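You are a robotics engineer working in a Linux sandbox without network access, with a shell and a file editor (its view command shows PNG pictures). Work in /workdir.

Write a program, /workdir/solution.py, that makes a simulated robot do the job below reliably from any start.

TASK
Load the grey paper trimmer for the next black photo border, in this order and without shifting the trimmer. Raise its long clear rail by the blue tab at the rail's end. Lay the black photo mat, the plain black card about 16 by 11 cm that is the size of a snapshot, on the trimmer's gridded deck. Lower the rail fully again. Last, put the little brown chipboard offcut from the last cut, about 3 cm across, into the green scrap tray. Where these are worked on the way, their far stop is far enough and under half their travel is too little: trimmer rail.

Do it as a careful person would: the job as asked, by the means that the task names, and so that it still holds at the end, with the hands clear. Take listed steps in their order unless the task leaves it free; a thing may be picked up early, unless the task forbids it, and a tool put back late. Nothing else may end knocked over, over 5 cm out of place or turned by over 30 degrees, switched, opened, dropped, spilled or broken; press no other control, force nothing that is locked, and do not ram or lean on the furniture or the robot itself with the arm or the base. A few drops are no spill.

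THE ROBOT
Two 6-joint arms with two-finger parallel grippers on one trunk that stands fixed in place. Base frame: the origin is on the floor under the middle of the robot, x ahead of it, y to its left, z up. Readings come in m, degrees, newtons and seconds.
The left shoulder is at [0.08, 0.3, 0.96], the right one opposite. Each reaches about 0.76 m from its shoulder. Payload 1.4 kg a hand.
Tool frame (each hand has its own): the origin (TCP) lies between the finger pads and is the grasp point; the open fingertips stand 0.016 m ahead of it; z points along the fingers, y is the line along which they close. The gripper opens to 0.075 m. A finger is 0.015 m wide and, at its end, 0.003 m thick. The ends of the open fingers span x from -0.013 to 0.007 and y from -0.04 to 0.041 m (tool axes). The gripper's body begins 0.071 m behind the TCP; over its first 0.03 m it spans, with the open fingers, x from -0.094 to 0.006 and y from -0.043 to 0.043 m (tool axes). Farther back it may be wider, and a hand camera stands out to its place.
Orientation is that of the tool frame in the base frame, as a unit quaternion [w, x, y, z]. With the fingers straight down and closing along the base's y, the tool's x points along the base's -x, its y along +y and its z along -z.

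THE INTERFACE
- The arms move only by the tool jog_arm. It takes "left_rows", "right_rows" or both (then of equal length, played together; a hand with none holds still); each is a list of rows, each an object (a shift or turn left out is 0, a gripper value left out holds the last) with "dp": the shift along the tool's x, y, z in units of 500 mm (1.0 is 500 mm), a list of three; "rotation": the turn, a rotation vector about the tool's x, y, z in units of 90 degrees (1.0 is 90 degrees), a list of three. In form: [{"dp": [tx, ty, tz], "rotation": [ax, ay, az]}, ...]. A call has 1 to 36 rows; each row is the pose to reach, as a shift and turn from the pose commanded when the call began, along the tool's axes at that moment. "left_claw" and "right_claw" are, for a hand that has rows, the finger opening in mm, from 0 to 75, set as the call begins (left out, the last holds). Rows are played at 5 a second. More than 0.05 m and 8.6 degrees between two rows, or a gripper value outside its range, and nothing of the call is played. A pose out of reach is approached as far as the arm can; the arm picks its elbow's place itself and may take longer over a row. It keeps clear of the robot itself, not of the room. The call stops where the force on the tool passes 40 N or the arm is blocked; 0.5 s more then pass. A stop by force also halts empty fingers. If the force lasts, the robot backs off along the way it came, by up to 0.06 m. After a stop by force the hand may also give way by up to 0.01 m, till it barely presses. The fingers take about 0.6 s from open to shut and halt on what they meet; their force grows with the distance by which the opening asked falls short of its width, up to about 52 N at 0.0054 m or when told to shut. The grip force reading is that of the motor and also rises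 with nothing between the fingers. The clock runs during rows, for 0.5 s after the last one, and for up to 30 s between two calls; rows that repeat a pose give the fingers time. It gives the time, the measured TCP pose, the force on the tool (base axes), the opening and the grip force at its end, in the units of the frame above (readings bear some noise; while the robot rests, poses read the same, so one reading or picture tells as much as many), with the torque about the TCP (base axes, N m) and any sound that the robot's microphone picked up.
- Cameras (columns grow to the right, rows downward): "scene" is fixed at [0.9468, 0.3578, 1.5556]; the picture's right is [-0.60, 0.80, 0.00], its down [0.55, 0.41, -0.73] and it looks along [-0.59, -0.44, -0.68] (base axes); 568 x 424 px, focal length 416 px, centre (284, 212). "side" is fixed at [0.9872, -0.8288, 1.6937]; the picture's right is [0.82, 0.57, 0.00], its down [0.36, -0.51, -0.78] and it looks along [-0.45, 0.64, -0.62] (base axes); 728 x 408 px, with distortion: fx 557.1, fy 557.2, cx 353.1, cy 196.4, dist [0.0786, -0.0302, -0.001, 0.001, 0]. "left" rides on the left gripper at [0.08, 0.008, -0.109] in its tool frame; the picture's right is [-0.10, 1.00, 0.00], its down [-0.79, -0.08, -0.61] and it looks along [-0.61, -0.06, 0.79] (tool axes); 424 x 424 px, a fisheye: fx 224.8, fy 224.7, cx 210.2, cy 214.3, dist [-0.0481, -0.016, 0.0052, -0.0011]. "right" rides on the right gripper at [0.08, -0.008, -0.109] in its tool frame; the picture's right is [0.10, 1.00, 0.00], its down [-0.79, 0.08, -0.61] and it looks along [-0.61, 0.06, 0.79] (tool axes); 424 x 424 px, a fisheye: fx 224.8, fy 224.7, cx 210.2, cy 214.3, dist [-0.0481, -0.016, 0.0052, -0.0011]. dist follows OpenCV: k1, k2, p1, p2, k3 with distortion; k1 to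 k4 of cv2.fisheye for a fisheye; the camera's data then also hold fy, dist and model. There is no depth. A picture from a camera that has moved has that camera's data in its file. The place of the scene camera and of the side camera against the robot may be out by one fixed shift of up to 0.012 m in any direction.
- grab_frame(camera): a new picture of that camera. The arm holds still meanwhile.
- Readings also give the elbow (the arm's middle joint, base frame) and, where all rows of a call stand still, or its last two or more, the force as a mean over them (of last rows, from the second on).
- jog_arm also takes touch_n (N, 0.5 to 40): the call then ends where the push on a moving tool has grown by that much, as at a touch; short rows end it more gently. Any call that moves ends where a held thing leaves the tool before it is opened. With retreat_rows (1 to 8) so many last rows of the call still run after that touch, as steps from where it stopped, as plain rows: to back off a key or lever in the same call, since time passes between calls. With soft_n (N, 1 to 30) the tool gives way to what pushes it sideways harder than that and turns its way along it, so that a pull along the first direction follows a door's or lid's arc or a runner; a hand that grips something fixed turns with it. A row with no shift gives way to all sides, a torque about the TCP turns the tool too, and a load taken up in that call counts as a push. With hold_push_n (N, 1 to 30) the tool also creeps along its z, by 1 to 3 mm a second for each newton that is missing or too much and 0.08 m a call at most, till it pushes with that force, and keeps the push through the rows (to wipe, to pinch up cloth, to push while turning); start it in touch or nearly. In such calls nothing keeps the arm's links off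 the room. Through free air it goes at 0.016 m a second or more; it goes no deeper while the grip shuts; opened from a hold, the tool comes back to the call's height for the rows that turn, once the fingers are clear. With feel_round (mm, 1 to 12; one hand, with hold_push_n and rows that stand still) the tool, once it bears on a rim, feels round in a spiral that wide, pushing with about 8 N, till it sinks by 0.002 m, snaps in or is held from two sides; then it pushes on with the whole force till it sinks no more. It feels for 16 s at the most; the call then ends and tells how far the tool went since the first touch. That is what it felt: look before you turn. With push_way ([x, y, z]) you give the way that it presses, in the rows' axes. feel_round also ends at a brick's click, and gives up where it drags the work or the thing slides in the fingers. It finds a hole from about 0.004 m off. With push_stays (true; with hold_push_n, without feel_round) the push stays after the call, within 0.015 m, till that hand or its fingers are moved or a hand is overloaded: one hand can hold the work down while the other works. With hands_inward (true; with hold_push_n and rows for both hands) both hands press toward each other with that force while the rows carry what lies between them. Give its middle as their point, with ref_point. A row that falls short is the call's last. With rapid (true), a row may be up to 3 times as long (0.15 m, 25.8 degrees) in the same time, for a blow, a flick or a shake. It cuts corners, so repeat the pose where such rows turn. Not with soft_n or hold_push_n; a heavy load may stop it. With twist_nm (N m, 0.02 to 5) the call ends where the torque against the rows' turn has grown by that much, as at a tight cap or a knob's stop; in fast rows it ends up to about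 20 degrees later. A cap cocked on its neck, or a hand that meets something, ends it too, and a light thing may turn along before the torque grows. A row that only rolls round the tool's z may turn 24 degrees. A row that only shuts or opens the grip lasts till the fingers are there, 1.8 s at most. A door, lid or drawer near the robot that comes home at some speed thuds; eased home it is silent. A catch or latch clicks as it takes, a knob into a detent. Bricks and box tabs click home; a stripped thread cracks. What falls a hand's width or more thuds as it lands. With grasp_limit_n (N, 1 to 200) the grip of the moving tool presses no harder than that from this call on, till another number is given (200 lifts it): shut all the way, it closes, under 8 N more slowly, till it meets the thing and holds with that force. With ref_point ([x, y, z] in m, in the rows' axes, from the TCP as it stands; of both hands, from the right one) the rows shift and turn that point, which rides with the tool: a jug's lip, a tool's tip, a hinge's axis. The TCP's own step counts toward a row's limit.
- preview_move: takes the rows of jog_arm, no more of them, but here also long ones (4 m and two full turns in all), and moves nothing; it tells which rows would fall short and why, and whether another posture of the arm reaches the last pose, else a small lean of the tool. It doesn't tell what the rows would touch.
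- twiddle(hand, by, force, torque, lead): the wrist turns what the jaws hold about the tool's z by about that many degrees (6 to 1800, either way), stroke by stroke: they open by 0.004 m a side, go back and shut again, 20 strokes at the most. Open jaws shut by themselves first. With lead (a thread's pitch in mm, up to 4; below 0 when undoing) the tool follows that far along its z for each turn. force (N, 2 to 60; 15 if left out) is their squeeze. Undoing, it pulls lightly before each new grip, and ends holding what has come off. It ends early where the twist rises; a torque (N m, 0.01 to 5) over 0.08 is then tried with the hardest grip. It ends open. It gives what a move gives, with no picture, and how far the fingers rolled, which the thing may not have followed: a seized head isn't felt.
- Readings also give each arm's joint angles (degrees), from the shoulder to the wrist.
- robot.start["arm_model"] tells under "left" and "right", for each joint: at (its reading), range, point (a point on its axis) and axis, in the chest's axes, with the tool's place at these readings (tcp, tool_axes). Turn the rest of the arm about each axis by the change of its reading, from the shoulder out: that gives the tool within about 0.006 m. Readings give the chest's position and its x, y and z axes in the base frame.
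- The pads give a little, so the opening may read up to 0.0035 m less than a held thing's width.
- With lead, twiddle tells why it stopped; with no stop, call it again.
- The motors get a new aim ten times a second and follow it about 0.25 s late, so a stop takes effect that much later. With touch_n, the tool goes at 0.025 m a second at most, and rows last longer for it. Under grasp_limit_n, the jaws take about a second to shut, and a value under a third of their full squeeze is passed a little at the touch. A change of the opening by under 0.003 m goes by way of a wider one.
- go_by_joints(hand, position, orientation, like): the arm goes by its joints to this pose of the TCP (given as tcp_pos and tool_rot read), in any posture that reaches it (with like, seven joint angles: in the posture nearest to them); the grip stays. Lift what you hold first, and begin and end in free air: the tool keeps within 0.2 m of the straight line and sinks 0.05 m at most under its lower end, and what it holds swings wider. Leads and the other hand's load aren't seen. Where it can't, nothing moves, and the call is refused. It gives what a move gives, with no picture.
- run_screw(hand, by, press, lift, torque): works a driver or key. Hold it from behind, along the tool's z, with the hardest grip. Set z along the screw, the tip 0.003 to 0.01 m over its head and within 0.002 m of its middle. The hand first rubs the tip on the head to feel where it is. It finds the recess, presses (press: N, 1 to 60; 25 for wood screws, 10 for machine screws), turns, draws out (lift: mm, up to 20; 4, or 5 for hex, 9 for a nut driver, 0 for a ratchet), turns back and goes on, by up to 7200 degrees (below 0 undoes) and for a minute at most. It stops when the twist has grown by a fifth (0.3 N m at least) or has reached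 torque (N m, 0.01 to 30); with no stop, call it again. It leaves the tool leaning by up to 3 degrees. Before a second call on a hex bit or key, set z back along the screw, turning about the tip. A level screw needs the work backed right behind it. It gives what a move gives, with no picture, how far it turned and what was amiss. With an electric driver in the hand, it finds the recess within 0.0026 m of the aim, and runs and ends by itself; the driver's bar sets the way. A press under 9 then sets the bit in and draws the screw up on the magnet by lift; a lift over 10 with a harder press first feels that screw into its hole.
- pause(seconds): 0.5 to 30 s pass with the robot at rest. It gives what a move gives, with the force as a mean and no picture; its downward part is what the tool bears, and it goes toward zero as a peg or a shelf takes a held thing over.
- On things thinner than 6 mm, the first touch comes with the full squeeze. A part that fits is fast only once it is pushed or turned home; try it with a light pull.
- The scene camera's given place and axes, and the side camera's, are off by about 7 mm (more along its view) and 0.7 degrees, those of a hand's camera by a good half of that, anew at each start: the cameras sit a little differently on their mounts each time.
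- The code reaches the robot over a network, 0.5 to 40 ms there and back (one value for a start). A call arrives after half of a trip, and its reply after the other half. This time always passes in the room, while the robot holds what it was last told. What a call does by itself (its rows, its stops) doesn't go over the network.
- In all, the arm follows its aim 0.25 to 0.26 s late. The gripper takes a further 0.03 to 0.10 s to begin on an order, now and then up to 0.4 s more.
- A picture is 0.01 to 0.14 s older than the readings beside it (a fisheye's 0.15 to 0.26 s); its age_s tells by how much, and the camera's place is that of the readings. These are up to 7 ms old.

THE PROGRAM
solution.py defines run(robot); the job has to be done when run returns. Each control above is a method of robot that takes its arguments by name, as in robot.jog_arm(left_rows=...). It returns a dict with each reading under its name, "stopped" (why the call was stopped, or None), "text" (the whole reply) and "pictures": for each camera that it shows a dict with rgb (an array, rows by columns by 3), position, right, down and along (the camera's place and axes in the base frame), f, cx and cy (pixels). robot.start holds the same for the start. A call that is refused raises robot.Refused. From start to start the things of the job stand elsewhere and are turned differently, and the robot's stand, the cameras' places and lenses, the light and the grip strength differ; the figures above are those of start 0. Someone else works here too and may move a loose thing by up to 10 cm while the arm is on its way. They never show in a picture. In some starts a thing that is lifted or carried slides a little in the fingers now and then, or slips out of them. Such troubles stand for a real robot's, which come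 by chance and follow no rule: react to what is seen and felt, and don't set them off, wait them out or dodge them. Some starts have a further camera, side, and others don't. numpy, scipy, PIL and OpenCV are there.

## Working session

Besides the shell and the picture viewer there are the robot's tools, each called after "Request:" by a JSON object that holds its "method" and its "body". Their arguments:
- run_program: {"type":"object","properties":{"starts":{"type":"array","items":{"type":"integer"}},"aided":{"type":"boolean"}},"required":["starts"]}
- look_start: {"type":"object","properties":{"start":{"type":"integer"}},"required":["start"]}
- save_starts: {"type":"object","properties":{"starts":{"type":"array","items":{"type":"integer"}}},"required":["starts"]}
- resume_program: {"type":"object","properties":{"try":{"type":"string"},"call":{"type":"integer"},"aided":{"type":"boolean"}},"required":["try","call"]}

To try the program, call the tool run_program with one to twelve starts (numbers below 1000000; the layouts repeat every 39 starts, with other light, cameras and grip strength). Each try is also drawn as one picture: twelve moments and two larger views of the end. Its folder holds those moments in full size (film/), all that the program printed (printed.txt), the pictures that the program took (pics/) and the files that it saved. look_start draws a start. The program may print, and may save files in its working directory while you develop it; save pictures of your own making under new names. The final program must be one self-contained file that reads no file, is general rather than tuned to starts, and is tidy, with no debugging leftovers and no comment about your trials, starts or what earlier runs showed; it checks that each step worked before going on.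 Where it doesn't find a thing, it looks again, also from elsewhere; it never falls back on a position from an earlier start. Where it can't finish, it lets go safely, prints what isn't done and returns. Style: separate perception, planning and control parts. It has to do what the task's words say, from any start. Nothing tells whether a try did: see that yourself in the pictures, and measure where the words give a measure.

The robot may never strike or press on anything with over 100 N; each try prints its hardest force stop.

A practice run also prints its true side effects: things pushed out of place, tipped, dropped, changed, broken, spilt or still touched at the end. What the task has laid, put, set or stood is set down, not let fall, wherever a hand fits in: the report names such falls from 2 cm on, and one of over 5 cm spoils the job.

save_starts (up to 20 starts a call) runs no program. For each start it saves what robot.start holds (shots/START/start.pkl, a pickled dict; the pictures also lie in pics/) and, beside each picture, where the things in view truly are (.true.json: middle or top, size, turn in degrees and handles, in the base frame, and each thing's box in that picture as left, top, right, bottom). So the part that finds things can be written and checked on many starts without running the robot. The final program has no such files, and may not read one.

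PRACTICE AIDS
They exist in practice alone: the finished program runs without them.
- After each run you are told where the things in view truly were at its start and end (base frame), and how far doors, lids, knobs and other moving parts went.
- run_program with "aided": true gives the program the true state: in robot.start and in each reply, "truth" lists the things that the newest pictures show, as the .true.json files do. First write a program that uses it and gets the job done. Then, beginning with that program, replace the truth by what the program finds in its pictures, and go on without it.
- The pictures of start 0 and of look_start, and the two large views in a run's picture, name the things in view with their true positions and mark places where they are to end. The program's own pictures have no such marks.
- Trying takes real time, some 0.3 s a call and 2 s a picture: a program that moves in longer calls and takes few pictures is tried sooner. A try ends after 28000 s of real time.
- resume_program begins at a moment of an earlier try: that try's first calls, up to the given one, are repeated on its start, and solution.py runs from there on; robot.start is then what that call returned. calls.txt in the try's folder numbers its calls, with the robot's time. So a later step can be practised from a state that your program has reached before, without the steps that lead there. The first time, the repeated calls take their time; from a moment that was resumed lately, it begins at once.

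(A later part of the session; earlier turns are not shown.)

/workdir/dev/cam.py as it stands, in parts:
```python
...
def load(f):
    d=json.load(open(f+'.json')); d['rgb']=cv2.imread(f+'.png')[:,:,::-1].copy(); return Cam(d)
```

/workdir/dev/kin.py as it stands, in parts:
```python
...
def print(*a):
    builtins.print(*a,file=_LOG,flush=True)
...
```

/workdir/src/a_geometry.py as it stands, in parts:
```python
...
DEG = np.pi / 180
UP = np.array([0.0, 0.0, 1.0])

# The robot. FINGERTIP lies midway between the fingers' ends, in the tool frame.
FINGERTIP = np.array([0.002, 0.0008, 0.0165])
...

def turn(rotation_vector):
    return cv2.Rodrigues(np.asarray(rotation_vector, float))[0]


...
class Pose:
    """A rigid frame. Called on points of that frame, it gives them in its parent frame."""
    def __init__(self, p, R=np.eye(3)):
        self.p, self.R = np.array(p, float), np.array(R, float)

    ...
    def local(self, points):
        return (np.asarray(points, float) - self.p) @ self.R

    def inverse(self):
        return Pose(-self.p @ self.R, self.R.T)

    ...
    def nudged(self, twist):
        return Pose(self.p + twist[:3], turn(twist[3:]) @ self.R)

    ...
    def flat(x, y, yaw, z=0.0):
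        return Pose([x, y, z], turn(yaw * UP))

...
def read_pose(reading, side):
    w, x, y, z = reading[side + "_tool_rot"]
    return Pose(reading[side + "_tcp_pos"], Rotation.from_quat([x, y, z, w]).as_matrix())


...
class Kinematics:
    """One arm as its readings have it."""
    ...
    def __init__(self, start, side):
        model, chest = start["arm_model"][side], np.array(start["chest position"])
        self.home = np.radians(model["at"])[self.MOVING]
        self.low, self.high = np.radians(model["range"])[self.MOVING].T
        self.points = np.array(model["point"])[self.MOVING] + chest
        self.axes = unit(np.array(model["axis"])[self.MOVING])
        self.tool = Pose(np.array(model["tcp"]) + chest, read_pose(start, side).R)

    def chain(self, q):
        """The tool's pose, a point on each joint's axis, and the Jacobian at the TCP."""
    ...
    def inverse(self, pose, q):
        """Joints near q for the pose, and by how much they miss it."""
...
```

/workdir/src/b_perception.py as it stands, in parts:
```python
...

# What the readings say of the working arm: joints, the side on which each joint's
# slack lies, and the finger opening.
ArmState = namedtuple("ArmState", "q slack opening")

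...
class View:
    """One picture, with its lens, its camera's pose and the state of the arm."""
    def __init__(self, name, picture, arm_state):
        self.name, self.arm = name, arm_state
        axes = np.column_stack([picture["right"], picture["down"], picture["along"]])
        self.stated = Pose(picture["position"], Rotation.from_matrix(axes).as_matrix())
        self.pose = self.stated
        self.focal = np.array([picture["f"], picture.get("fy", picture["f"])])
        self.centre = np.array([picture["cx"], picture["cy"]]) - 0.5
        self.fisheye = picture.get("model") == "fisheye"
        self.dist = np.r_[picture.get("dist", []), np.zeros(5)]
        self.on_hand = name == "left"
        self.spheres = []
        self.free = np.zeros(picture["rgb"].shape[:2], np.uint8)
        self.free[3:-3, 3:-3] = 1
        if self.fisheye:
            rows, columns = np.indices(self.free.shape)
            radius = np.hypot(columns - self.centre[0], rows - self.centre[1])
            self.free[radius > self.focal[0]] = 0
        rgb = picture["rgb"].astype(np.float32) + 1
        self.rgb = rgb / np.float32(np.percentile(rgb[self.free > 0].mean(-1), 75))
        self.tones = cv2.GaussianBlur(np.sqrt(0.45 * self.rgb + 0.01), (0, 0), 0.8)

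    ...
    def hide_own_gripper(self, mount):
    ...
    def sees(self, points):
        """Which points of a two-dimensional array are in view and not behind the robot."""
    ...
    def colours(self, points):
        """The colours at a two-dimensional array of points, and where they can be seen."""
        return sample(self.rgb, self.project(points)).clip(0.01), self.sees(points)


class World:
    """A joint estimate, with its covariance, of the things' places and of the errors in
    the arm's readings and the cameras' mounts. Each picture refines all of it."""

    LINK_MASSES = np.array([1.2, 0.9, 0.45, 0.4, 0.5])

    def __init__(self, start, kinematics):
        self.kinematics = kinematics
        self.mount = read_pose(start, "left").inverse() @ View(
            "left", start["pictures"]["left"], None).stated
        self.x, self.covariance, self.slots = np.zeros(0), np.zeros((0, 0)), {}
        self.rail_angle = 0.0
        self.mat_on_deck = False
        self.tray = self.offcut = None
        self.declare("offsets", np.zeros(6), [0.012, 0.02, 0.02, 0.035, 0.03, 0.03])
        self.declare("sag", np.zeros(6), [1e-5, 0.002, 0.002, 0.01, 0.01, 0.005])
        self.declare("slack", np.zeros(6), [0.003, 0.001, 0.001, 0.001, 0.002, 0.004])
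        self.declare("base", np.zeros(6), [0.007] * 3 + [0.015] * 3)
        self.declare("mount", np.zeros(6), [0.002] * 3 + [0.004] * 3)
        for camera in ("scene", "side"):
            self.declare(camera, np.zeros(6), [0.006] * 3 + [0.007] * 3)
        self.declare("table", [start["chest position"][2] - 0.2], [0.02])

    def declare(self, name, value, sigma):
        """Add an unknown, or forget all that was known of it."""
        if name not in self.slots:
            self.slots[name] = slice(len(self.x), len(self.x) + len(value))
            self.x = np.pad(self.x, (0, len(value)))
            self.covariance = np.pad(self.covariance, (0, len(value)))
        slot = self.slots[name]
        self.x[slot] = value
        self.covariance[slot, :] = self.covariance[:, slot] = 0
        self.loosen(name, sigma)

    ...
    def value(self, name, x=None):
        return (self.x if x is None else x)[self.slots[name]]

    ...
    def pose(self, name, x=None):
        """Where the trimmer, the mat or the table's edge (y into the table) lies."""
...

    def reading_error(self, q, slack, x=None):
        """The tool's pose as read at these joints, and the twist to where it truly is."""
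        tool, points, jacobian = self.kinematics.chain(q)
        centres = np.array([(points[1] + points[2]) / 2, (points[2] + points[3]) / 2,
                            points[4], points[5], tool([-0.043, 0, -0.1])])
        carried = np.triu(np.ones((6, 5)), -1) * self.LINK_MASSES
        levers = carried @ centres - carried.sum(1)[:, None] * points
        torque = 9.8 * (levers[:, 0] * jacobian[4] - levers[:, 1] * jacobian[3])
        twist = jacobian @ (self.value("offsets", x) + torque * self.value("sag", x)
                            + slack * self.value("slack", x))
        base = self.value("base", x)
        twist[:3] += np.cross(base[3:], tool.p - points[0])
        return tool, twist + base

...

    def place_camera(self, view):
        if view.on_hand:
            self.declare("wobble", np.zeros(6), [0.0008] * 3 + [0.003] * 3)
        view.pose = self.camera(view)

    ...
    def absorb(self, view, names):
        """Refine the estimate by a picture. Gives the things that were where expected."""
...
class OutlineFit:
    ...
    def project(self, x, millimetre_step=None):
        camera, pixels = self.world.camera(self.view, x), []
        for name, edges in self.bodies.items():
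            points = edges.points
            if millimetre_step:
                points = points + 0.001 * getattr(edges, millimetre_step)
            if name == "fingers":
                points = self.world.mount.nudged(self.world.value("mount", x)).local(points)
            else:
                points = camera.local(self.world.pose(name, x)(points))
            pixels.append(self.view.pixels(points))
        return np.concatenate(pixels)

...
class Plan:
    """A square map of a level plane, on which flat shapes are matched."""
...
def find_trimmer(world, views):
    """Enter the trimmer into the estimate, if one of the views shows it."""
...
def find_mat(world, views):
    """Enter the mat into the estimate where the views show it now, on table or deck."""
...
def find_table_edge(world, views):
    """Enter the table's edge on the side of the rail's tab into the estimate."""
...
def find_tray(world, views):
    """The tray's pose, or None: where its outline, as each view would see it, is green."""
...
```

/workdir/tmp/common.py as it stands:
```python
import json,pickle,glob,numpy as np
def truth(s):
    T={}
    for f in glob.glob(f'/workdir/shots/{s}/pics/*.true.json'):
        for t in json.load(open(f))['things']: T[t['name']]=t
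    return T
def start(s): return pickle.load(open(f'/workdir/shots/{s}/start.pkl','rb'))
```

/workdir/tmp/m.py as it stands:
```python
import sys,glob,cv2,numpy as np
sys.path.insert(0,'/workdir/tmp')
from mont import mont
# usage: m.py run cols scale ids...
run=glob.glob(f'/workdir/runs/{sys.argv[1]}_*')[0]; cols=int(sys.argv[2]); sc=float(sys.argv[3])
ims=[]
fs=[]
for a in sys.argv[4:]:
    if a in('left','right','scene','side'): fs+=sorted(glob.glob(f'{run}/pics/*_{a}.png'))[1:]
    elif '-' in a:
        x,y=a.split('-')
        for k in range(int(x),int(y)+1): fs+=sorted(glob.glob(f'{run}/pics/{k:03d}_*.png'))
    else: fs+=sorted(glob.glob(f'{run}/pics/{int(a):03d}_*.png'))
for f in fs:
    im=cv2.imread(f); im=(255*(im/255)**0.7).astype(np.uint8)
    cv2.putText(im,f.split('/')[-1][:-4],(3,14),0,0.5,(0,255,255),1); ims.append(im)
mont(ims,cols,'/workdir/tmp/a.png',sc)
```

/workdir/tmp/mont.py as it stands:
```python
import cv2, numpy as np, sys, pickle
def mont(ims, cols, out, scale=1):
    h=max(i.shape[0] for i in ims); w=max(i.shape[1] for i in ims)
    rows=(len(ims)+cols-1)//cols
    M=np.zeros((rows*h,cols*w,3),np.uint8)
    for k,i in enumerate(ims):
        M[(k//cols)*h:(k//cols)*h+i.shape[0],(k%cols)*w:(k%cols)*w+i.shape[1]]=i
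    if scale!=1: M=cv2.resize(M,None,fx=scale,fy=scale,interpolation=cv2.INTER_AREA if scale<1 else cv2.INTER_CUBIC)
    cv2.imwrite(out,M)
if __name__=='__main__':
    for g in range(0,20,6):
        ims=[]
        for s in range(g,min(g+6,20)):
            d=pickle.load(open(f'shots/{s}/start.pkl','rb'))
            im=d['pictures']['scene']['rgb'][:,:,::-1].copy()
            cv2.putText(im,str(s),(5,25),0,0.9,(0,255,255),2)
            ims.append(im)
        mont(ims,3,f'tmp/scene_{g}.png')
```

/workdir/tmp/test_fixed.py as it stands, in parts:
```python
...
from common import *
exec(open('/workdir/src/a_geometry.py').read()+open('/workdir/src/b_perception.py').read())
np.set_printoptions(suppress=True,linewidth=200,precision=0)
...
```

View /workdir/start0/pics/000_scene.png

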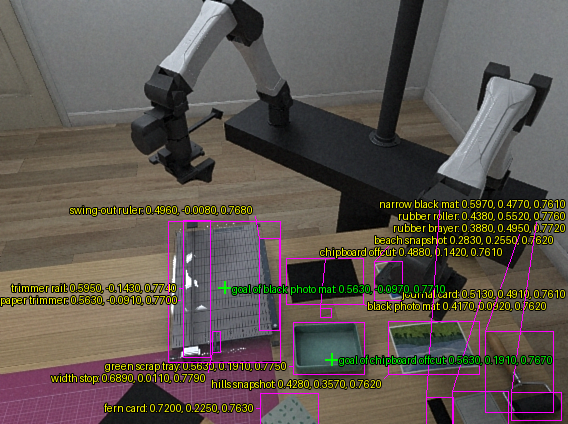

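View /workdir/start0/pics/000_side.png

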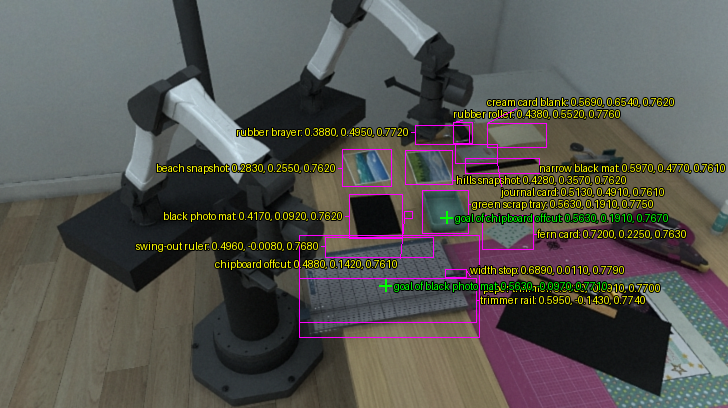

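```bash
cd /workdir && cat dev/kin.py; cat shots/0/pics/000_scene.true.json | head -c 5000; python -c "
import pickle;d=pickle.load(open('shots/0/start.pkl','rb'));print(d['arm_model']['left']);print([k for k in d]); print({k:v for k,v in d['pictures']['left'].items() if k!='rgb'})"
```

```text
import numpy as np, cv2
from scipy.spatial.transform import Rotation as Rot
from scipy.optimize import least_squares

def unit(v):
    v=np.asarray(v,float); return v/np.linalg.norm(v)
def rotm(v): return cv2.Rodrigues(np.asarray(v,float))[0]
def rotv(R): return Rot.from_matrix(R).as_rotvec()
def q2R(q): return Rot.from_quat([q[1],q[2],q[3],q[0]]).as_matrix()
def R2q(R):
    q=Rot.from_matrix(R).as_quat(); return [float(q[3]),float(q[0]),float(q[1]),float(q[2])]
def frame(z,y):
    z=unit(z); y=np.asarray(y,float); y=unit(y-z*(y@z)); return np.column_stack([np.cross(y,z),y,z])
def Rz(a): return rotm([0,0,np.radians(a)])
DOWN=np.diag([-1.,1,-1])
class Kin:
    J=[0,1,3,4,5,6]
    def __init__(s,start,side):
        m=start['arm_model'][side]; c=np.array(start['chest position'])
        s.at=np.radians(m['at'])[s.J]; s.rng=np.radians(m['range'])[s.J]
        s.pt=np.array(m['point'])[s.J]+c; s.ax=np.array([unit(m['axis'][j]) for j in s.J])
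        s.p0=np.array(m['tcp'])+c
        s.R0=q2R(start[side+'_tool_rot'])
    def fk(s,q,full=False):
        R=np.eye(3); t=np.zeros(3); P=[];A=[]
        for i in range(6):
            P.append(R@s.pt[i]+t); A.append(R@s.ax[i])
            r=rotm(s.ax[i]*(q[i]-s.at[i])); t=t+R@(s.pt[i]-r@s.pt[i]); R=R@r
        if full: return R@s.p0+t,R@s.R0,np.array(P),np.array(A)
        return R@s.p0+t,R@s.R0
    def ik(s,p,R,q0=None,w=0.2,it=60):
        q=np.array(s.at if q0 is None else q0,float)
        for _ in range(it):
            pp,RR,P,A=s.fk(q,True)
            e=np.r_[p-pp,w*rotv(R@RR.T)]
            J=np.vstack([np.cross(A,pp-P).T,w*A.T])
            dq=J.T@np.linalg.solve(J@J.T+1e-4*np.eye(6),e)
            dq*=min(1,0.3/(np.abs(dq).max()+1e-9))
            q=np.clip(q+dq,s.rng[:,0],s.rng[:,1])
            if np.abs(dq).max()<1e-4: break
        pp,RR=s.fk(q)
        return q,np.linalg.norm(p-pp),np.degrees(np.linalg.norm(rotv(R@RR.T)))
class Arm:
    def __init__(s,robot,side):
        s.r=robot; s.side=side; s.last=robot.start
        s.p,s.R=s.meas()
    def meas(s): return np.array(s.last[s.side+'_tcp_pos']),q2R(s.last[s.side+'_tool_rot'])
    def rows(s,path):
        return [dict(dp=[float(x) for x in s.R.T@(p-s.p)/0.5],rotation=[float(x) for x in rotv(s.R.T@R)/(np.pi/2)]) for p,R in path]
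    def line(s,p,R,step=0.03,ang=7,p0=None,R0=None):
        p0=s.p if p0 is None else p0; R0=s.R if R0 is None else R0
        rv=rotv(R0.T@R); n=int(max(1,np.ceil(np.linalg.norm(p-p0)/step),np.ceil(np.degrees(np.linalg.norm(rv))/ang)))
        return [(p0+(p-p0)*k/n,R0@rotm(rv*k/n)) for k in range(1,n+1)]
    def play(s,path,claw=None,tag='',**kw):
        for i in range(0,len(path),36):
            part=path[i:i+36]; a={s.side+'_rows':s.rows(part)}
            if claw is not None: a[s.side+'_claw']=claw
            s.last=s.r.jog_arm(**a,**kw); s.p,s.R=part[-1]
            s.show(tag)
            if s.last['stopped']: break
        return s.last
    def show(s,tag=''):
        p,R=s.meas(); L=s.last
        print(tag,'t',L['t'],'cmd',np.round(s.p,4),'err mm',np.round((p-s.p)*1e3,1),'deg',np.round(np.degrees(rotv(R@s.R.T)),1),'F',L[s.side+'_force'],'w',L[s.side+'_grip_width'],L[s.side+'_grip_force'],L['stopped'] or '')
    def move(s,p,R=None,step=0.03,ang=7,hold=0,**kw):
        p=np.array(p,float); R=s.R if R is None else R
        return s.play(s.line(p,R,step,ang)+[(p,R)]*hold,**kw)
    def goto(s,p,R,like=None):
        a={} if like is None else dict(like=like)
        s.last=s.r.go_by_joints(hand=s.side,position=[float(x) for x in p],orientation=R2q(R),**a); s.p,s.R=np.array(p,float),R; s.show('goto')
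def T(reply): return {t['name']:t for t in (reply['truth']['things'] if isinstance(reply['truth'],dict) else reply['truth'])}
import builtins
_LOG=open("log.txt","w") if __name__!="kin" else None
def print(*a):
    builtins.print(*a,file=_LOG,flush=True)
def mt(robot,cam='scene',name='black photo mat'):
    r=robot.grab_frame(camera=cam); m=T(r).get(name)
    if m and 'own_corners' in m: print('   MAT',m['centre'],m['top_z'],m['lies_open'],[c[2] for c in m['own_corners']])
    elif m: print('   ',{k:v for k,v in m.items() if k not in('size','box','shut_open','moves')})
    return m
{"time_s": 0.0, "things": [{"name": "trimmer rail", "centre": [0.595, -0.143, 0.774], "handles": [[0.473, -0.272, 0.774]], "moves": "turns", "axis": [-0.71, 0.71, 0.0], "pivot": [0.732, -0.011, 0.782], "now": -0.0, "shut_open": [0.0, 100.0], "box": [183, 220, 210, 357]}, {"name": "black photo mat", "centre": [0.417, 0.092, 0.762], "corners": [[0.403, 0.188, 0.76], [0.323, 0.113, 0.76], [0.432, -0.004, 0.76], [0.512, 0.071, 0.76]], "top_z": 0.764, "own_corners": [[0.323, 0.113, 0.76], [0.432, -0.004, 0.76], [0.512, 0.071, 0.76], [0.403, 0.188, 0.76]], "lies_open": 1.0, "box": [286, 258, 363, 304]}, {"name": "trimmer deck", "top": [0.563, -0.097, 0.771], "size": [0.19, 0.31], "yaw": -45.0}, {"name": "chipboard offcut", "centre": [0.488, 0.142, 0.761], "size": [0.026, 0.015, 0.002], "yaw": -38.0, "tilt": 0, "foot_top_z": [0.76, 0.761], "box": [320, 308, 331, 317]}, {"name": "green scrap tray", "centre": [0.563, 0.191, 0.775], "size": [0.13, 0.09, 0.03], "yaw": -51.0, "tilt": 0, "foot_top_z": [0.76, 0.79], "box": [293, 322, 364, 374]}, {"name": "hills snapshot", "centre": [0.428, 0.357, 0.762], "corners": [[0.415, 0.448, 0.76], [0.339, 0.379, 0.76], [0.441, 0.267, 0.76], [0.516, 0.335, 0.76]], "top_z":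 0.764, "own_corners": [[0.339, 0.379, 0.76], [0.441, 0.267, 0.76], [0.516, 0.335, 0.76], [0.415, 0.448, 0.76]], "lies_open": 1.0, "box": [388, 321, 479, 374]}, {"name": "beach snapshot", "centre": [0.283, 0.255, 0.762], "corners": [[0.374, 0.243, 0.76], [0.259, 0.343, 0.761], [0.192, 0.266, 0.76], [0.307, 0.166, 0.76]], "top_z": 0.764, "own_corners": [[0.192, 0.266, 0.76], [0.307, 0.166, 0.76], [0.374, 0.243, 0.76], [0.259, 0.343, 0.761]], "lies_open": 1.0, "box": [374, 261, 402, 300]}, {"name": "rubber brayer", "centre": [0.388, 0.495, 0.772], "size": [0.093, 0.151, 0.024], "yaw": -42.0, "tilt": 0, "foot_top_z": [0.76, 0.784], "box": [485, 331, 553, 412]}, {"name": "journal card", "centre": [0.513, 0.491, 0.761], "corners": [[0.575, 0.504, 0.76], [0.519, 0.555, 0.76], [0.45, 0.479, 0.76], [0.506, 0.428, 0.76]], "top_z": 0.763, "own_corners": [[0.45, 0.479, 0.76], [0.506, 0.428, 0.76], [0.575, 0.504, 0.76], [0.519, 0.555, 0.76]], "lies_open": 1.0, "box": [452, 391, 508, 424]}, {"name": "rubber roller", "centre": [0.438, 0.552, 0.776], "moves": "turns", "axis": [0.74, -0.67, 0.0], "pivot": [0.438, 0.552, 0.776], "now": -0.1, "shut_open": [0.0, 360.0], "box": [511, 392, 561, 420]}, {"name": "paper trimmer", "centre": [0.563, -0.091, 0.77], "size": [0.22, 0.363, 0.023], "yaw": -45.0, "tilt": 1, "foot_top_z": [0.754, 0.786], "box": [168, 221, 280, 362]}, {"name": "narrow black mat", "centre": [0.597, 0.477, 0.761], "corners": [[0.68, 0.544, 0.76], [0.659, 0.564, 0.76], [0.515, 0.41, 0.76], [0.536, 0.391, 0.76]], "top_z": 0.762, "own_corners": [[0.515, 0.41, 0.76], [0.536, 0.391, 0.76], [0.68, 0.544, 0.76], [0.659, 0.564, 0.76]], "lies_open": 1.0, "box": [426, 397, 453, 424]}, {"name": "swing-out ruler", "centre": [0.496, -0.008, 0.768], "handles": [[0.452, -0.05, 0.766]], "moves":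 "turns", "axis": [0.02, 0.02, -1.0], "pivot": [0.584, 0.079, 0.771], "now": 0.0, "shut_open": [0.0, 90.0], "box": [259, 238, 279, 330]}, {"name": "fern card", "centre": [0.72, 0.225, 0.763], "corners": [[0.77, 0.264, 0.762], [0.697, 0.284, 0.76], [0.671, 0.185, 0.76], [0.744, 0.166, 0.763]], "top_z": 0.764, "own_corners": [[0.671, 0.185, 0.76], [0.744, 0.166, 0.763], [0.77, 0.264, 0.762], [0.697, 0.284, 0.76]], "lies_open": 1.0, "box": [260, 393, 318, 424]}, {"name": "cream card blank", "centre": [0.569, 0.654, 0.762], "corners": [[0.658, 0.672, 0.76], [0.581, 0.744, 0.76], [0.48, 0.636, 0.76], [0.557, 0.564, 0.76]], "top_z": 0.764, "own_corners": [[0.557, 0.564, 0.76], [0.658, 0.672, 0.76], [0.581, 0.744, 0.76], [0.48, 0.636, 0.76]], "lies_open": 1.0}, {"name": "width stop", "centre": [0.689, 0.011, 0.779], "handles": [[0.696, 0.017, 0.785]], "moves": "slides", "axis": [-0.71, 0.71, 0.0], "now": 0.0, "shut_open": [0.0, 0.09], "box": [212, 331, 220, 352]}]}{'at': [0.33, 26.54, 0.0, 93.22, 59.78, 90.43, -0.24], 'range': [[-148.0, 173.0], [-88.0, 118.0], [0.0, 0.0], [2.0, 175.0], [-88.0, 88.0], [2.0, 178.0], [-118.0, 118.0]], 'point': [[0.06, 0.3, -0.0409], [0.08, 0.2999, 0.0], [0.08, 0.2999, 0.0], [0.198, 0.2992, 0.2362], [0.4404, 0.2978, 0.1666], [0.4805, 0.2976, 0.0929], [0.4413, 0.2981, 0.0573]], 'axis': [[0.0, 0.0, -1.0], [0.0058, 1.0, 0.0], [0.0, 0.0, 0.0], [0.0058, 1.0, 0.0], [0.0058, 1.0, 0.0], [1.0, -0.0058, 0.0079], [-0.0079, -0.0075, 0.9999]], 'slides': [False, False, False, False, False, False, False], 'tcp': [0.3983, 0.2995, -0.074], 'tool_axes': [[-0.9999, 0.0099, -0.0078], [0.0099, 0.9999, 0.0075], [0.0079, 0.0075, -0.9999]]}
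['stopped', 'text', 't', 'left_tcp_pos', 'left_tool_rot', 'left_force', 'left_ft_torque', 'left_grip_width', 'left_grip_force', 'left_joint angles', 'left_elbow', 'right_tcp_pos', 'right_tool_rot', 'right_force', 'right_ft_torque', 'right_grip_width', 'right_grip_force', 'right_joint angles', 'right_elbow', 'chest position', 'chest axes', 'pictures', 'arm_model']
{'position': array([0.3166, 0.3081, 0.9955]), 'right': array([0.107 , 0.9943, 0.0059]), 'down': array([ 0.7813, -0.0878,  0.618 ]), 'along': array([ 0.6149, -0.0615, -0.7862]), 'f': 224.8, 'cx': 210.2, 'cy': 214.3, 'fy': 224.7, 'dist': array([-0.0481, -0.016 ,  0.0052, -0.0011]), 'model': 'fisheye', 'age_s': 0.212}
```

```bash
cd /workdir && ls runs/003_start13/pics | head -50 | tr '\n' ' '; ls runs/004_start0/pics | tr '\n' ' '; python tmp/m.py 003 4 0.9 left
```

```text
000_left.json 000_left.png 000_right.json 000_right.png 000_scene.json 000_scene.png 000_side.json 000_side.png 005_left.json 005_left.png 007_left.json 007_left.png 010_left.json 010_left.png 012_right.json 012_right.png 014_right.json 014_right.png 018_right.json 018_right.png 019_scene.json 019_scene.png 020_side.json 020_side.png 022_right.json 022_right.png 027_left.json 027_left.png 028_scene.json 028_scene.png 029_side.json 029_side.png 000_left.json 000_left.png 000_right.json 000_right.png 000_scene.json 000_scene.png 000_side.json 000_side.png 002_left.json 002_left.png 013_left.json 013_left.png 015_left.json 015_left.png 018_left.json 018_left.png 020_left.json 020_left.png 022_left.json 022_left.png 025_left.json 025_left.png 026_scene.json 026_scene.png 028_left.json 028_left.png 029_scene.json 029_scene.png 031_left.json 031_left.png 032_scene.json 032_scene.png 034_left.json 034_left.png 035_scene.json 035_scene.png 037_left.json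 037_left.png 039_left.json 039_left.png 
```

View /workdir/tmp/a.png

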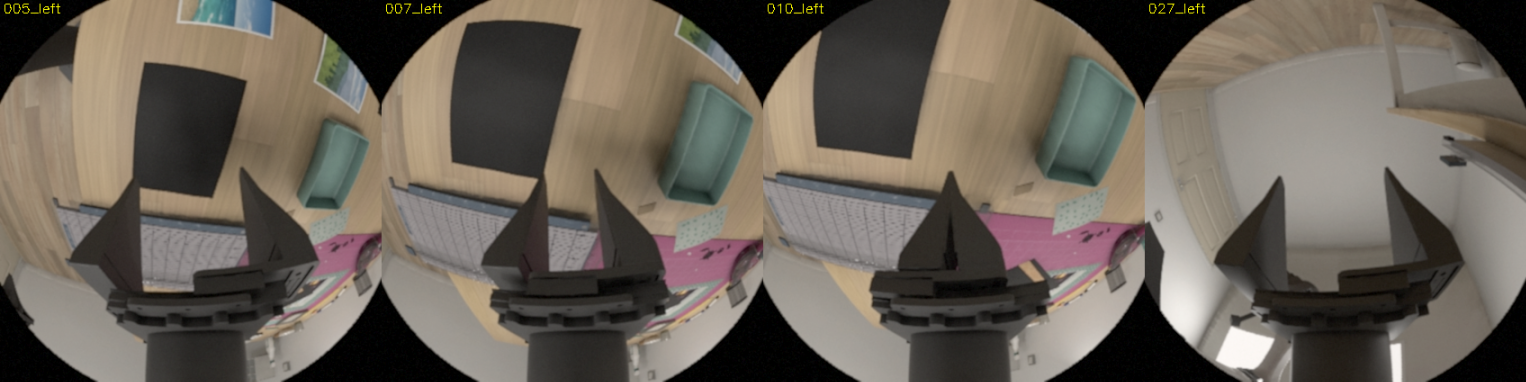

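```bash
cd /workdir && python - <<'E'
import re
p='src/b_perception.py'; s=open(p).read()
s=s.replace('''# What the readings say of the working arm: joints, the side on which each joint's
# slack lies, and the finger opening.
ArmState = namedtuple("ArmState", "q slack opening")''','''# What the readings say of an arm: its joints, the side on which each joint's slack
# lies, and the finger opening.
ArmState = namedtuple("ArmState", "side q slack opening")''')
s=s.replace('self.on_hand = name == "left"','self.on_hand = name in SIDES')
a=s.index('    def __init__(self, start, kinematics):'); b=s.index('    def declare(')
s=s[:a]+'''    def __init__(self, start):
        self.kinematics = {side: Kinematics(start, side) for side in SIDES}
        self.mounts = {side: read_pose(start, side).inverse()
                       @ View(side, start["pictures"][side], None).stated for side in SIDES}
        self.x, self.covariance, self.slots = np.zeros(0), np.zeros((0, 0)), {}
        self.rail_angle = 0.0
        self.mat_on_deck = False
        self.tray = self.offcut = None
        for side in SIDES:
            self.declare((side, "offsets"), np.zeros(6), [0.012, 0.02, 0.02, 0.035, 0.03, 0.03])
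            self.declare((side, "sag"), np.zeros(6), [1e-5, 0.002, 0.002, 0.01, 0.01, 0.005])
            self.declare((side, "slack"), np.zeros(6), [0.003, 0.001, 0.001, 0.001, 0.002, 0.004])
            self.declare((side, "base"), np.zeros(6), [0.007] * 3 + [0.015] * 3)
            self.declare((side, "mount"), np.zeros(6), [0.002] * 3 + [0.004] * 3)
        for camera in ("scene", "side"):
            self.declare(camera, np.zeros(6), [0.006] * 3 + [0.007] * 3)
        self.declare("table", [start["chest position"][2] - 0.2], [0.02])

'''+s[b:]
a=s.index('    def reading_error('); b=s.index('    def place_camera(')
s=s[:a]+'''    def corrected(self, side, q, slack=0.0, x=None):
        """Where the tool truly is at these joint readings, and a point on each joint's axis."""
        offsets, sag, play, base = (self.value((side, name), x)
                                    for name in ("offsets", "sag", "slack", "base"))
        tool, points, jacobian = self.kinematics[side].chain(q)
        centres = np.array([(points[1] + points[2]) / 2, (points[2] + points[3]) / 2,
                            points[4], points[5], tool([-0.043, 0, -0.1])])
        levers = self.CARRIED @ centres - self.CARRIED.sum(1)[:, None] * points
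        torque = 9.8 * (levers[:, 0] * jacobian[4] - levers[:, 1] * jacobian[3])
        twist = jacobian @ (offsets + torque * sag + slack * play) + base
        twist[:3] += cross(base[3:], tool.p - points[0])
        return tool.nudged(twist), points

    def tool(self, state, x=None):
        return self.corrected(state.side, state.q, state.slack, x)[0]

    def mount(self, side, x=None):
        return self.mounts[side].nudged(self.value((side, "mount"), x))

    def camera(self, view, x=None):
        if not view.on_hand:
            return view.stated.nudged(self.value(view.name, x))
        return self.tool(view.arm, x).nudged(self.value("wobble", x)) @ self.mount(view.name, x)

'''+s[b:]
s=s.replace("    LINK_MASSES = np.array([1.2, 0.9, 0.45, 0.4, 0.5])","    # The masses (kg) of the links that each joint carries.\n    CARRIED = np.triu(np.ones((6, 5)), -1) * [1.2, 0.9, 0.45, 0.4, 0.5]")
s=s.replace('self.world.mount.nudged(self.world.value("mount", x)).local(points)','self.world.mount(self.view.name, x).local(points)')
open(p,'w').write(s)
p='src/a_geometry.py'; s=open(p).read()
s=s.replace('UP = np.array([0.0, 0.0, 1.0])\n','UP = np.array([0.0, 0.0, 1.0])\nSIDES = ("left", "right")\n')
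s=s.replace('''def turn(rotation_vector):''','''def cross(a, b):
    first, second = [1, 2, 0], [2, 0, 1]
    return a[..., first] * b[..., second] - a[..., second] * b[..., first]


def turn(rotation_vector):''').replace('np.cross(','cross(')
open(p,'w').write(s)
E
sed -i 's/np\.cross(/cross(/' src/b_perception.py
cat > tmp/test_hand.py <<'E'
import sys,time; sys.path[:0]=['/workdir/tmp']
from common import *
exec(open('/workdir/src/a_geometry.py').read()+open('/workdir/src/b_perception.py').read())
np.set_printoptions(suppress=True,linewidth=200,precision=1)
def setup(s):
    st=start(s); W=World(st)
    views=[View(n,st['pictures'][n],None) for n in ['scene']]
    find_trimmer(W,views); find_mat(W,views); find_table_edge(W,views); W.tray=find_tray(W,views)
    return W
if __name__=='__main__':
  for s in (13,2,11):
    W=setup(s); t=truth(s); out=[]
    for k,d in enumerate([d for d in pickle.load(open(f'/workdir/runs/006_start{s}/data.pkl','rb')) if d['tag']=='big']):
        t0=time.time()
        v=View('left',d['pic'],ArmState('left',d['qj'],np.tanh((d['qj']-d['qc'])/0.002),d['w']))
        v.hide_own_gripper(W.mount('left'))
        before=W.tool(v.arm)(FINGERTIP); b=W.pose('trimmer').local(before)
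        r=W.absorb(v,['trimmer','mat','edge','fingers'])
        a=W.pose('trimmer').local(W.tool(v.arm).nudged(W.value('wobble'))(FINGERTIP))
        if k<12: print(s,k,[n[0] for n in r],(a-b)*1e3,round(time.time()-t0,1))
        out.append(v)
    print((W.pose('trimmer').p-t['trimmer deck']['top'])*1e3,W.pose('trimmer').yaw/DEG,W.value('trimmer')[3:]*[1e3,1/DEG],W.table_z,(W.pose('mat').p-t['black photo mat']['centre'])*1e3)
    for n in('offsets','sag','slack','base','mount'): print(n,W.value(('left',n))*1e3)
    pickle.dump((W,out),open(f'/workdir/tmp/w{s}.pkl','wb'))
E
rm -f tmp/views.pkl tmp/id1*.pkl tmp/id2.pkl; python tmp/test_hand.py
```

```text
13 0 ['t', 'm', 'e', 'f'] [-9.4  5.7 -2.2] 0.5
13 1 ['t', 'm', 'e', 'f'] [ 0.3 -1.8  2.2] 0.5
13 2 ['t', 'e'] [ 0.2 -0.5 -2.5] 0.5
13 3 ['t', 'e', 'f'] [ 0.7  1.2 -0.1] 0.1
13 4 ['t', 'm', 'e'] [ 0.2 -0.5  0.2] 0.2
13 5 ['t', 'm', 'e'] [ 0.  -0.1  0.3] 0.2
13 6 ['t', 'm', 'e', 'f'] [-0.1  0.4  0.7] 0.1
13 7 ['t', 'm', 'e'] [ 1.2  0.2 -0.5] 0.2
13 8 ['t', 'm', 'e'] [0.2 0.2 0.4] 0.2
13 9 ['t', 'm', 'f'] [ 0.7 -0.2 -0.2] 0.1
13 10 ['t', 'm', 'e'] [1.  0.3 0.9] 0.2
13 11 ['t', 'm', 'e'] [-0.2 -0.4 -0.3] 0.2
[-5.5  5.   2.8] -45.01997018686715 [12.4  1.2] 0.7614026083004967 [-5.4  4.4 -0.6]
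offsets [ -0.4   3.4   1.9  36.7   8.8 -25.2]
sag [0.  1.  0.5 4.8 5.8 0. ]
slack [ 2.2  0.5 -0.5  0.2  1.   0.4]
base [  4.2   1.5   1.3  -0.5 -15.    0.6]
mount [ 1.3  0.3  2.2 -0.5 -0.6  0.4]
2 0 ['t', 'm', 'e', 'f'] [-15.2   5.2  -8.1] 0.8
2 1 ['t', 'm', 'e', 'f'] [ 1.9 -2.2  6.2] 0.5
2 2 ['t', 'f'] [-1.1 -0.3 -5.5] 0.9
2 3 ['t', 'm', 'e', 'f'] [-0.3 -1.6 -0.1] 0.2
2 4 ['t', 'm', 'e', 'f'] [ 0.1  0.3 -0.6] 0.1
2 5 ['t', 'm', 'e', 'f'] [ 0.7 -0.4  0.8] 0.1
2 6 ['t', 'm', 'e', 'f'] [0.2 0.4 0. ] 0.1
2 7 ['t', 'm', 'e', 'f'] [ 1.2 -0.8  0.2] 0.1
2 8 ['t', 'm', 'e'] [ 1.8 -0.   0.3] 0.2
2 9 ['t', 'm', 'e', 'f'] [ 1.2 -0.6  0.9] 0.1
2 10 ['t', 'm'] [ 0.5 -0.6 -0.1] 0.2
2 11 ['t', 'm', 'e'] [1.  0.2 0.6] 0.2
[-4.1  2.2  2.9] -44.67062267556818 [12.2  1.1] 0.7617248018077137 [-5.2  1.4 -0.3]
offsets [ -7.3  -4.7  10.2  34.3 -51.5  14.4]
sag [ 0.   1.   1.   9.4 18.3  0. ]
slack [2.6 0.3 0.3 0.4 1.1 0.1]
base [  5.1   3.9   2.2   5.2 -12.7  11.5]
mount [ 1.   2.6 -1.9  5.1  0.6  1. ]
11 0 ['t', 'm', 'e', 'f'] [-2.8  0.4 -8.5] 0.7
11 1 ['t', 'm', 'e', 'f'] [ 0.4 -3.9  4.8] 0.5
11 2 ['t', 'e', 'f'] [-2.6  1.3 -2.6] 0.5
11 3 ['t', 'e', 'f'] [0.5 2.1 0.9] 0.2
11 4 ['t', 'm', 'e', 'f'] [ 1.5 -0.9  0.3] 0.2
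11 5 ['t', 'm', 'e', 'f'] [-0.8  0.4 -0.2] 0.1
11 6 ['t', 'm', 'e', 'f'] [ 1.7 -0.7  1.1] 0.1
11 7 ['t', 'm', 'e'] [ 0.7 -0.4 -0.3] 0.2
11 8 ['t', 'm', 'e'] [ 0.7 -0.3  0.9] 0.4
11 9 ['t', 'm', 'f'] [ 0.6 -0.6 -0.2] 0.1
11 10 ['t', 'm', 'e', 'f'] [ 1.2 -0.7  1.1] 0.1
11 11 ['t', 'm', 'e'] [ 0.1 -0.4 -0.3] 0.2
[-5.5 -4.4 -0.9] -45.32820012229141 [12.7  1.2] 0.7574772978256017 [-4.2 -4.6 -4.5]
offsets [  0.   -0.5   1.7  47.2  -9.8 -41.1]
sag [ 0.   0.8  0.4  9.9 14.9  0. ]
slack [ 2.5  0.6 -0.2  0.2  0.9  0.3]
base [  7.3  -3.6  -2.2   1.2 -10.6  -0. ]
mount [-0.7  2.7 -1.5 -1.8 -1.5 -0.9]
```

```bash
cd /workdir && cat > tmp/off1.py <<'E'
import sys; sys.path[:0]=['/workdir/tmp']
from test_hand import *
from mont import mont
ims=[]
for s in (13,2,11):
    W,views=pickle.load(open(f'/workdir/tmp/w{s}.pkl','rb')); t=truth(s)
    o=t['chipboard offcut']; c=np.array(o['centre'])+W.pose('trimmer').p-t['trimmer deck']['top']
    P=Pose.flat(c[0],c[1],o['yaw']*DEG,W.table_z+0.0012)
    g=Plan([0,0],0,0.028,0.00025); pts=P(g.points)[::-1]
    vs=sorted([v for v in views if v.sees(pts[::8,::8]).mean()>0.9],key=lambda v:np.linalg.norm(v.pose.p-P.p)**2/(v.pose.p[2]-P.p[2])**0.7)
    acc=[]
    for v in vs[:5]:
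        rgb,seen=v.colours(pts); acc.append(rgb/np.median(rgb,(0,1)))
        im=(rgb[...,::-1]*160).clip(0,255).astype(np.uint8).copy(); cv2.putText(im,str(((v.pose.p-P.p)*100).round()),(2,12),0,0.4,(0,0,0)); ims.append(im)
    ims.append(((np.mean(acc,0)[...,::-1]-1)*400+150).clip(0,255).astype(np.uint8))
mont(ims,6,'/workdir/tmp/a.png')
E
python tmp/off1.py
```

```text
(no output)
```

View /workdir/tmp/a.png

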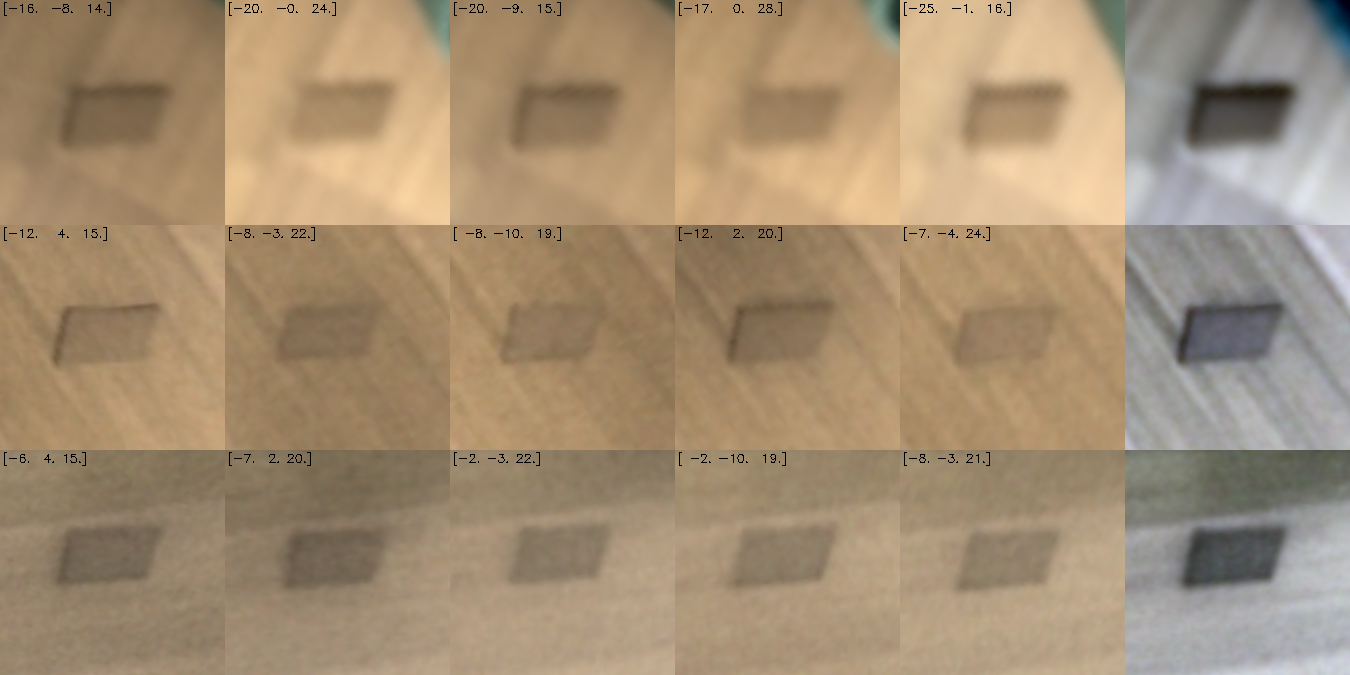

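```bash
cd /workdir && python - <<'E'
import pickle,numpy as np
np.set_printoptions(suppress=True,linewidth=200,precision=2)
for s in (13,2,11):
    D=pickle.load(open(f'runs/006_start{s}/data.pkl','rb'))
    B=[d for d in D if d['tag']=='big']
    qc=np.degrees([d['qc'] for d in B]); qm=np.degrees([d['qj'] for d in B]); dq=np.diff(qc,axis=0); e=(qc-qm)[1:]
    print(s,'+',np.array([np.median(e[dq[:,j]>2,j]) for j in range(6)]),np.array([np.std(e[dq[:,j]>2,j]) for j in range(6)]),'-',np.array([np.median(e[dq[:,j]<-2,j]) for j in range(6)]),np.array([np.std(e[dq[:,j]<-2,j]) for j in range(6)]))
    for j in range(6):
        S=[d for d in D if d['tag']==f'j{j}']
        print('   ',j,np.degrees([d['qc'][j]-d['qj'][j] for d in S]))
E
grep -h -i "reach\|measured one" runs/00[345]*/*.txt | cut -c1-300 | sort | uniq | head
```

```text
13 + [0.26 0.74 0.26 0.3  0.33 0.35] [0.1  0.23 0.26 0.3  0.12 0.15] - [-0.24 -0.76 -0.44 -0.29 -0.22 -0.31] [0.09 0.13 0.4  0.29 0.12 0.2 ]
    0 [ 0.26  0.06 -0.44 -0.24 -0.24 -0.14 -0.24]
    1 [ 0.79  0.29 -0.11 -0.51 -0.61 -0.81 -1.01]
    2 [ 0.26 -0.24 -0.54 -0.54 -0.24 -0.14 -0.34]
    3 [ 0.12  0.12  0.22  0.22  0.22 -0.38 -0.28]
    4 [ 0.45  0.15 -0.35 -0.25 -0.35 -0.25 -0.25]
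    5 [ 0.21 -0.29 -0.39 -0.49 -0.59 -0.59 -0.59]
2 + [0.1  0.6  0.39 0.19 0.21 0.31] [0.11 0.15 0.19 0.22 0.21 0.14] - [-0.26 -0.73 -0.42 -0.56 -0.39 -0.26] [0.1  0.22 0.22 0.27 0.16 0.12]
    0 [ 0.23 -0.17 -0.07 -0.27 -0.27 -0.17 -0.17]
    1 [ 0.47 -0.03 -0.43 -0.93 -0.73 -0.93 -0.73]
    2 [ 0.15 -0.35 -0.35  0.05  0.05 -0.25 -0.25]
    3 [ 0.35 -0.15 -0.55 -0.05 -0.45 -0.55 -0.95]
    4 [ 0.19 -0.31 -0.31 -0.81 -0.31 -0.51 -0.61]
    5 [ 0.27 -0.13 -0.33 -0.23 -0.13 -0.43 -0.53]
11 + [0.11 0.61 0.36 0.21 0.38 0.22] [0.08 0.15 0.25 0.24 0.19 0.11] - [-0.2  -0.71 -0.4  -0.54 -0.49 -0.37] [0.1  0.18 0.29 0.22 0.14 0.17]
    0 [ 0.2 -0.1 -0.2 -0.1 -0.3 -0.2 -0.2]
    1 [ 0.76  0.26 -0.14 -0.64 -0.84 -0.94 -0.94]
    2 [-0.16 -0.26 -0.66 -0.66 -0.36 -0.56 -0.46]
    3 [ 0.33 -0.07 -0.57 -0.17 -0.57 -0.37 -0.27]
    4 [ 0.22  0.02 -0.38 -0.08 -0.58 -0.48 -0.38]
    5 [ 0.23 -0.17 -0.47 -0.47 -0.57 -0.87 -0.27]
 t 28.5 cmd [0.41  0.098 0.775] err mm [ 1.8 -8.   4.3] deg [-3.1  0.3 -0.2] F [0.9, 0.5, 2.0] w 0.0382 0.0 stopped in row 2 (left hand): the held thing left the tool; the commanded pose is now the measured one
 t 49.3 cmd [0.407 0.096 0.775] err mm [ 0.  -1.3  3. ] deg [ 0.2  0.3 -0.1] F [2.5, -1.2, 1.6] w 0.0202 0.8 stopped in row 2 (left hand): the held thing left the tool; the commanded pose is now the measured one
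{'stopped': None, 'text': 'every row is in reach', 'every row is in reach': '', 'truth': [{'name': 'trimmer rail', 'centre': [0.631, -0.037, 0.774], 'handles': [[0.509, -0.166, 0.774]], 'moves': 'turns', 'axis': [-0.71, 0.71, 0.0], 'pivot': [0.767, 0.095, 0.782], 'now': -0.0, 'shut_open': [0.0, 100.
{'stopped': None, 'text': 'left hand would fall short: row 1 (row 1: joint 4 at its end (1 is at the shoulder); short by 0.377 m and 0.0 degrees; no clear posture reaches the last pose from here)', 'left hand would fall short': 'row 1 (row 1: joint 4 at its end (1 is at the shoulder); short by 0.377
```

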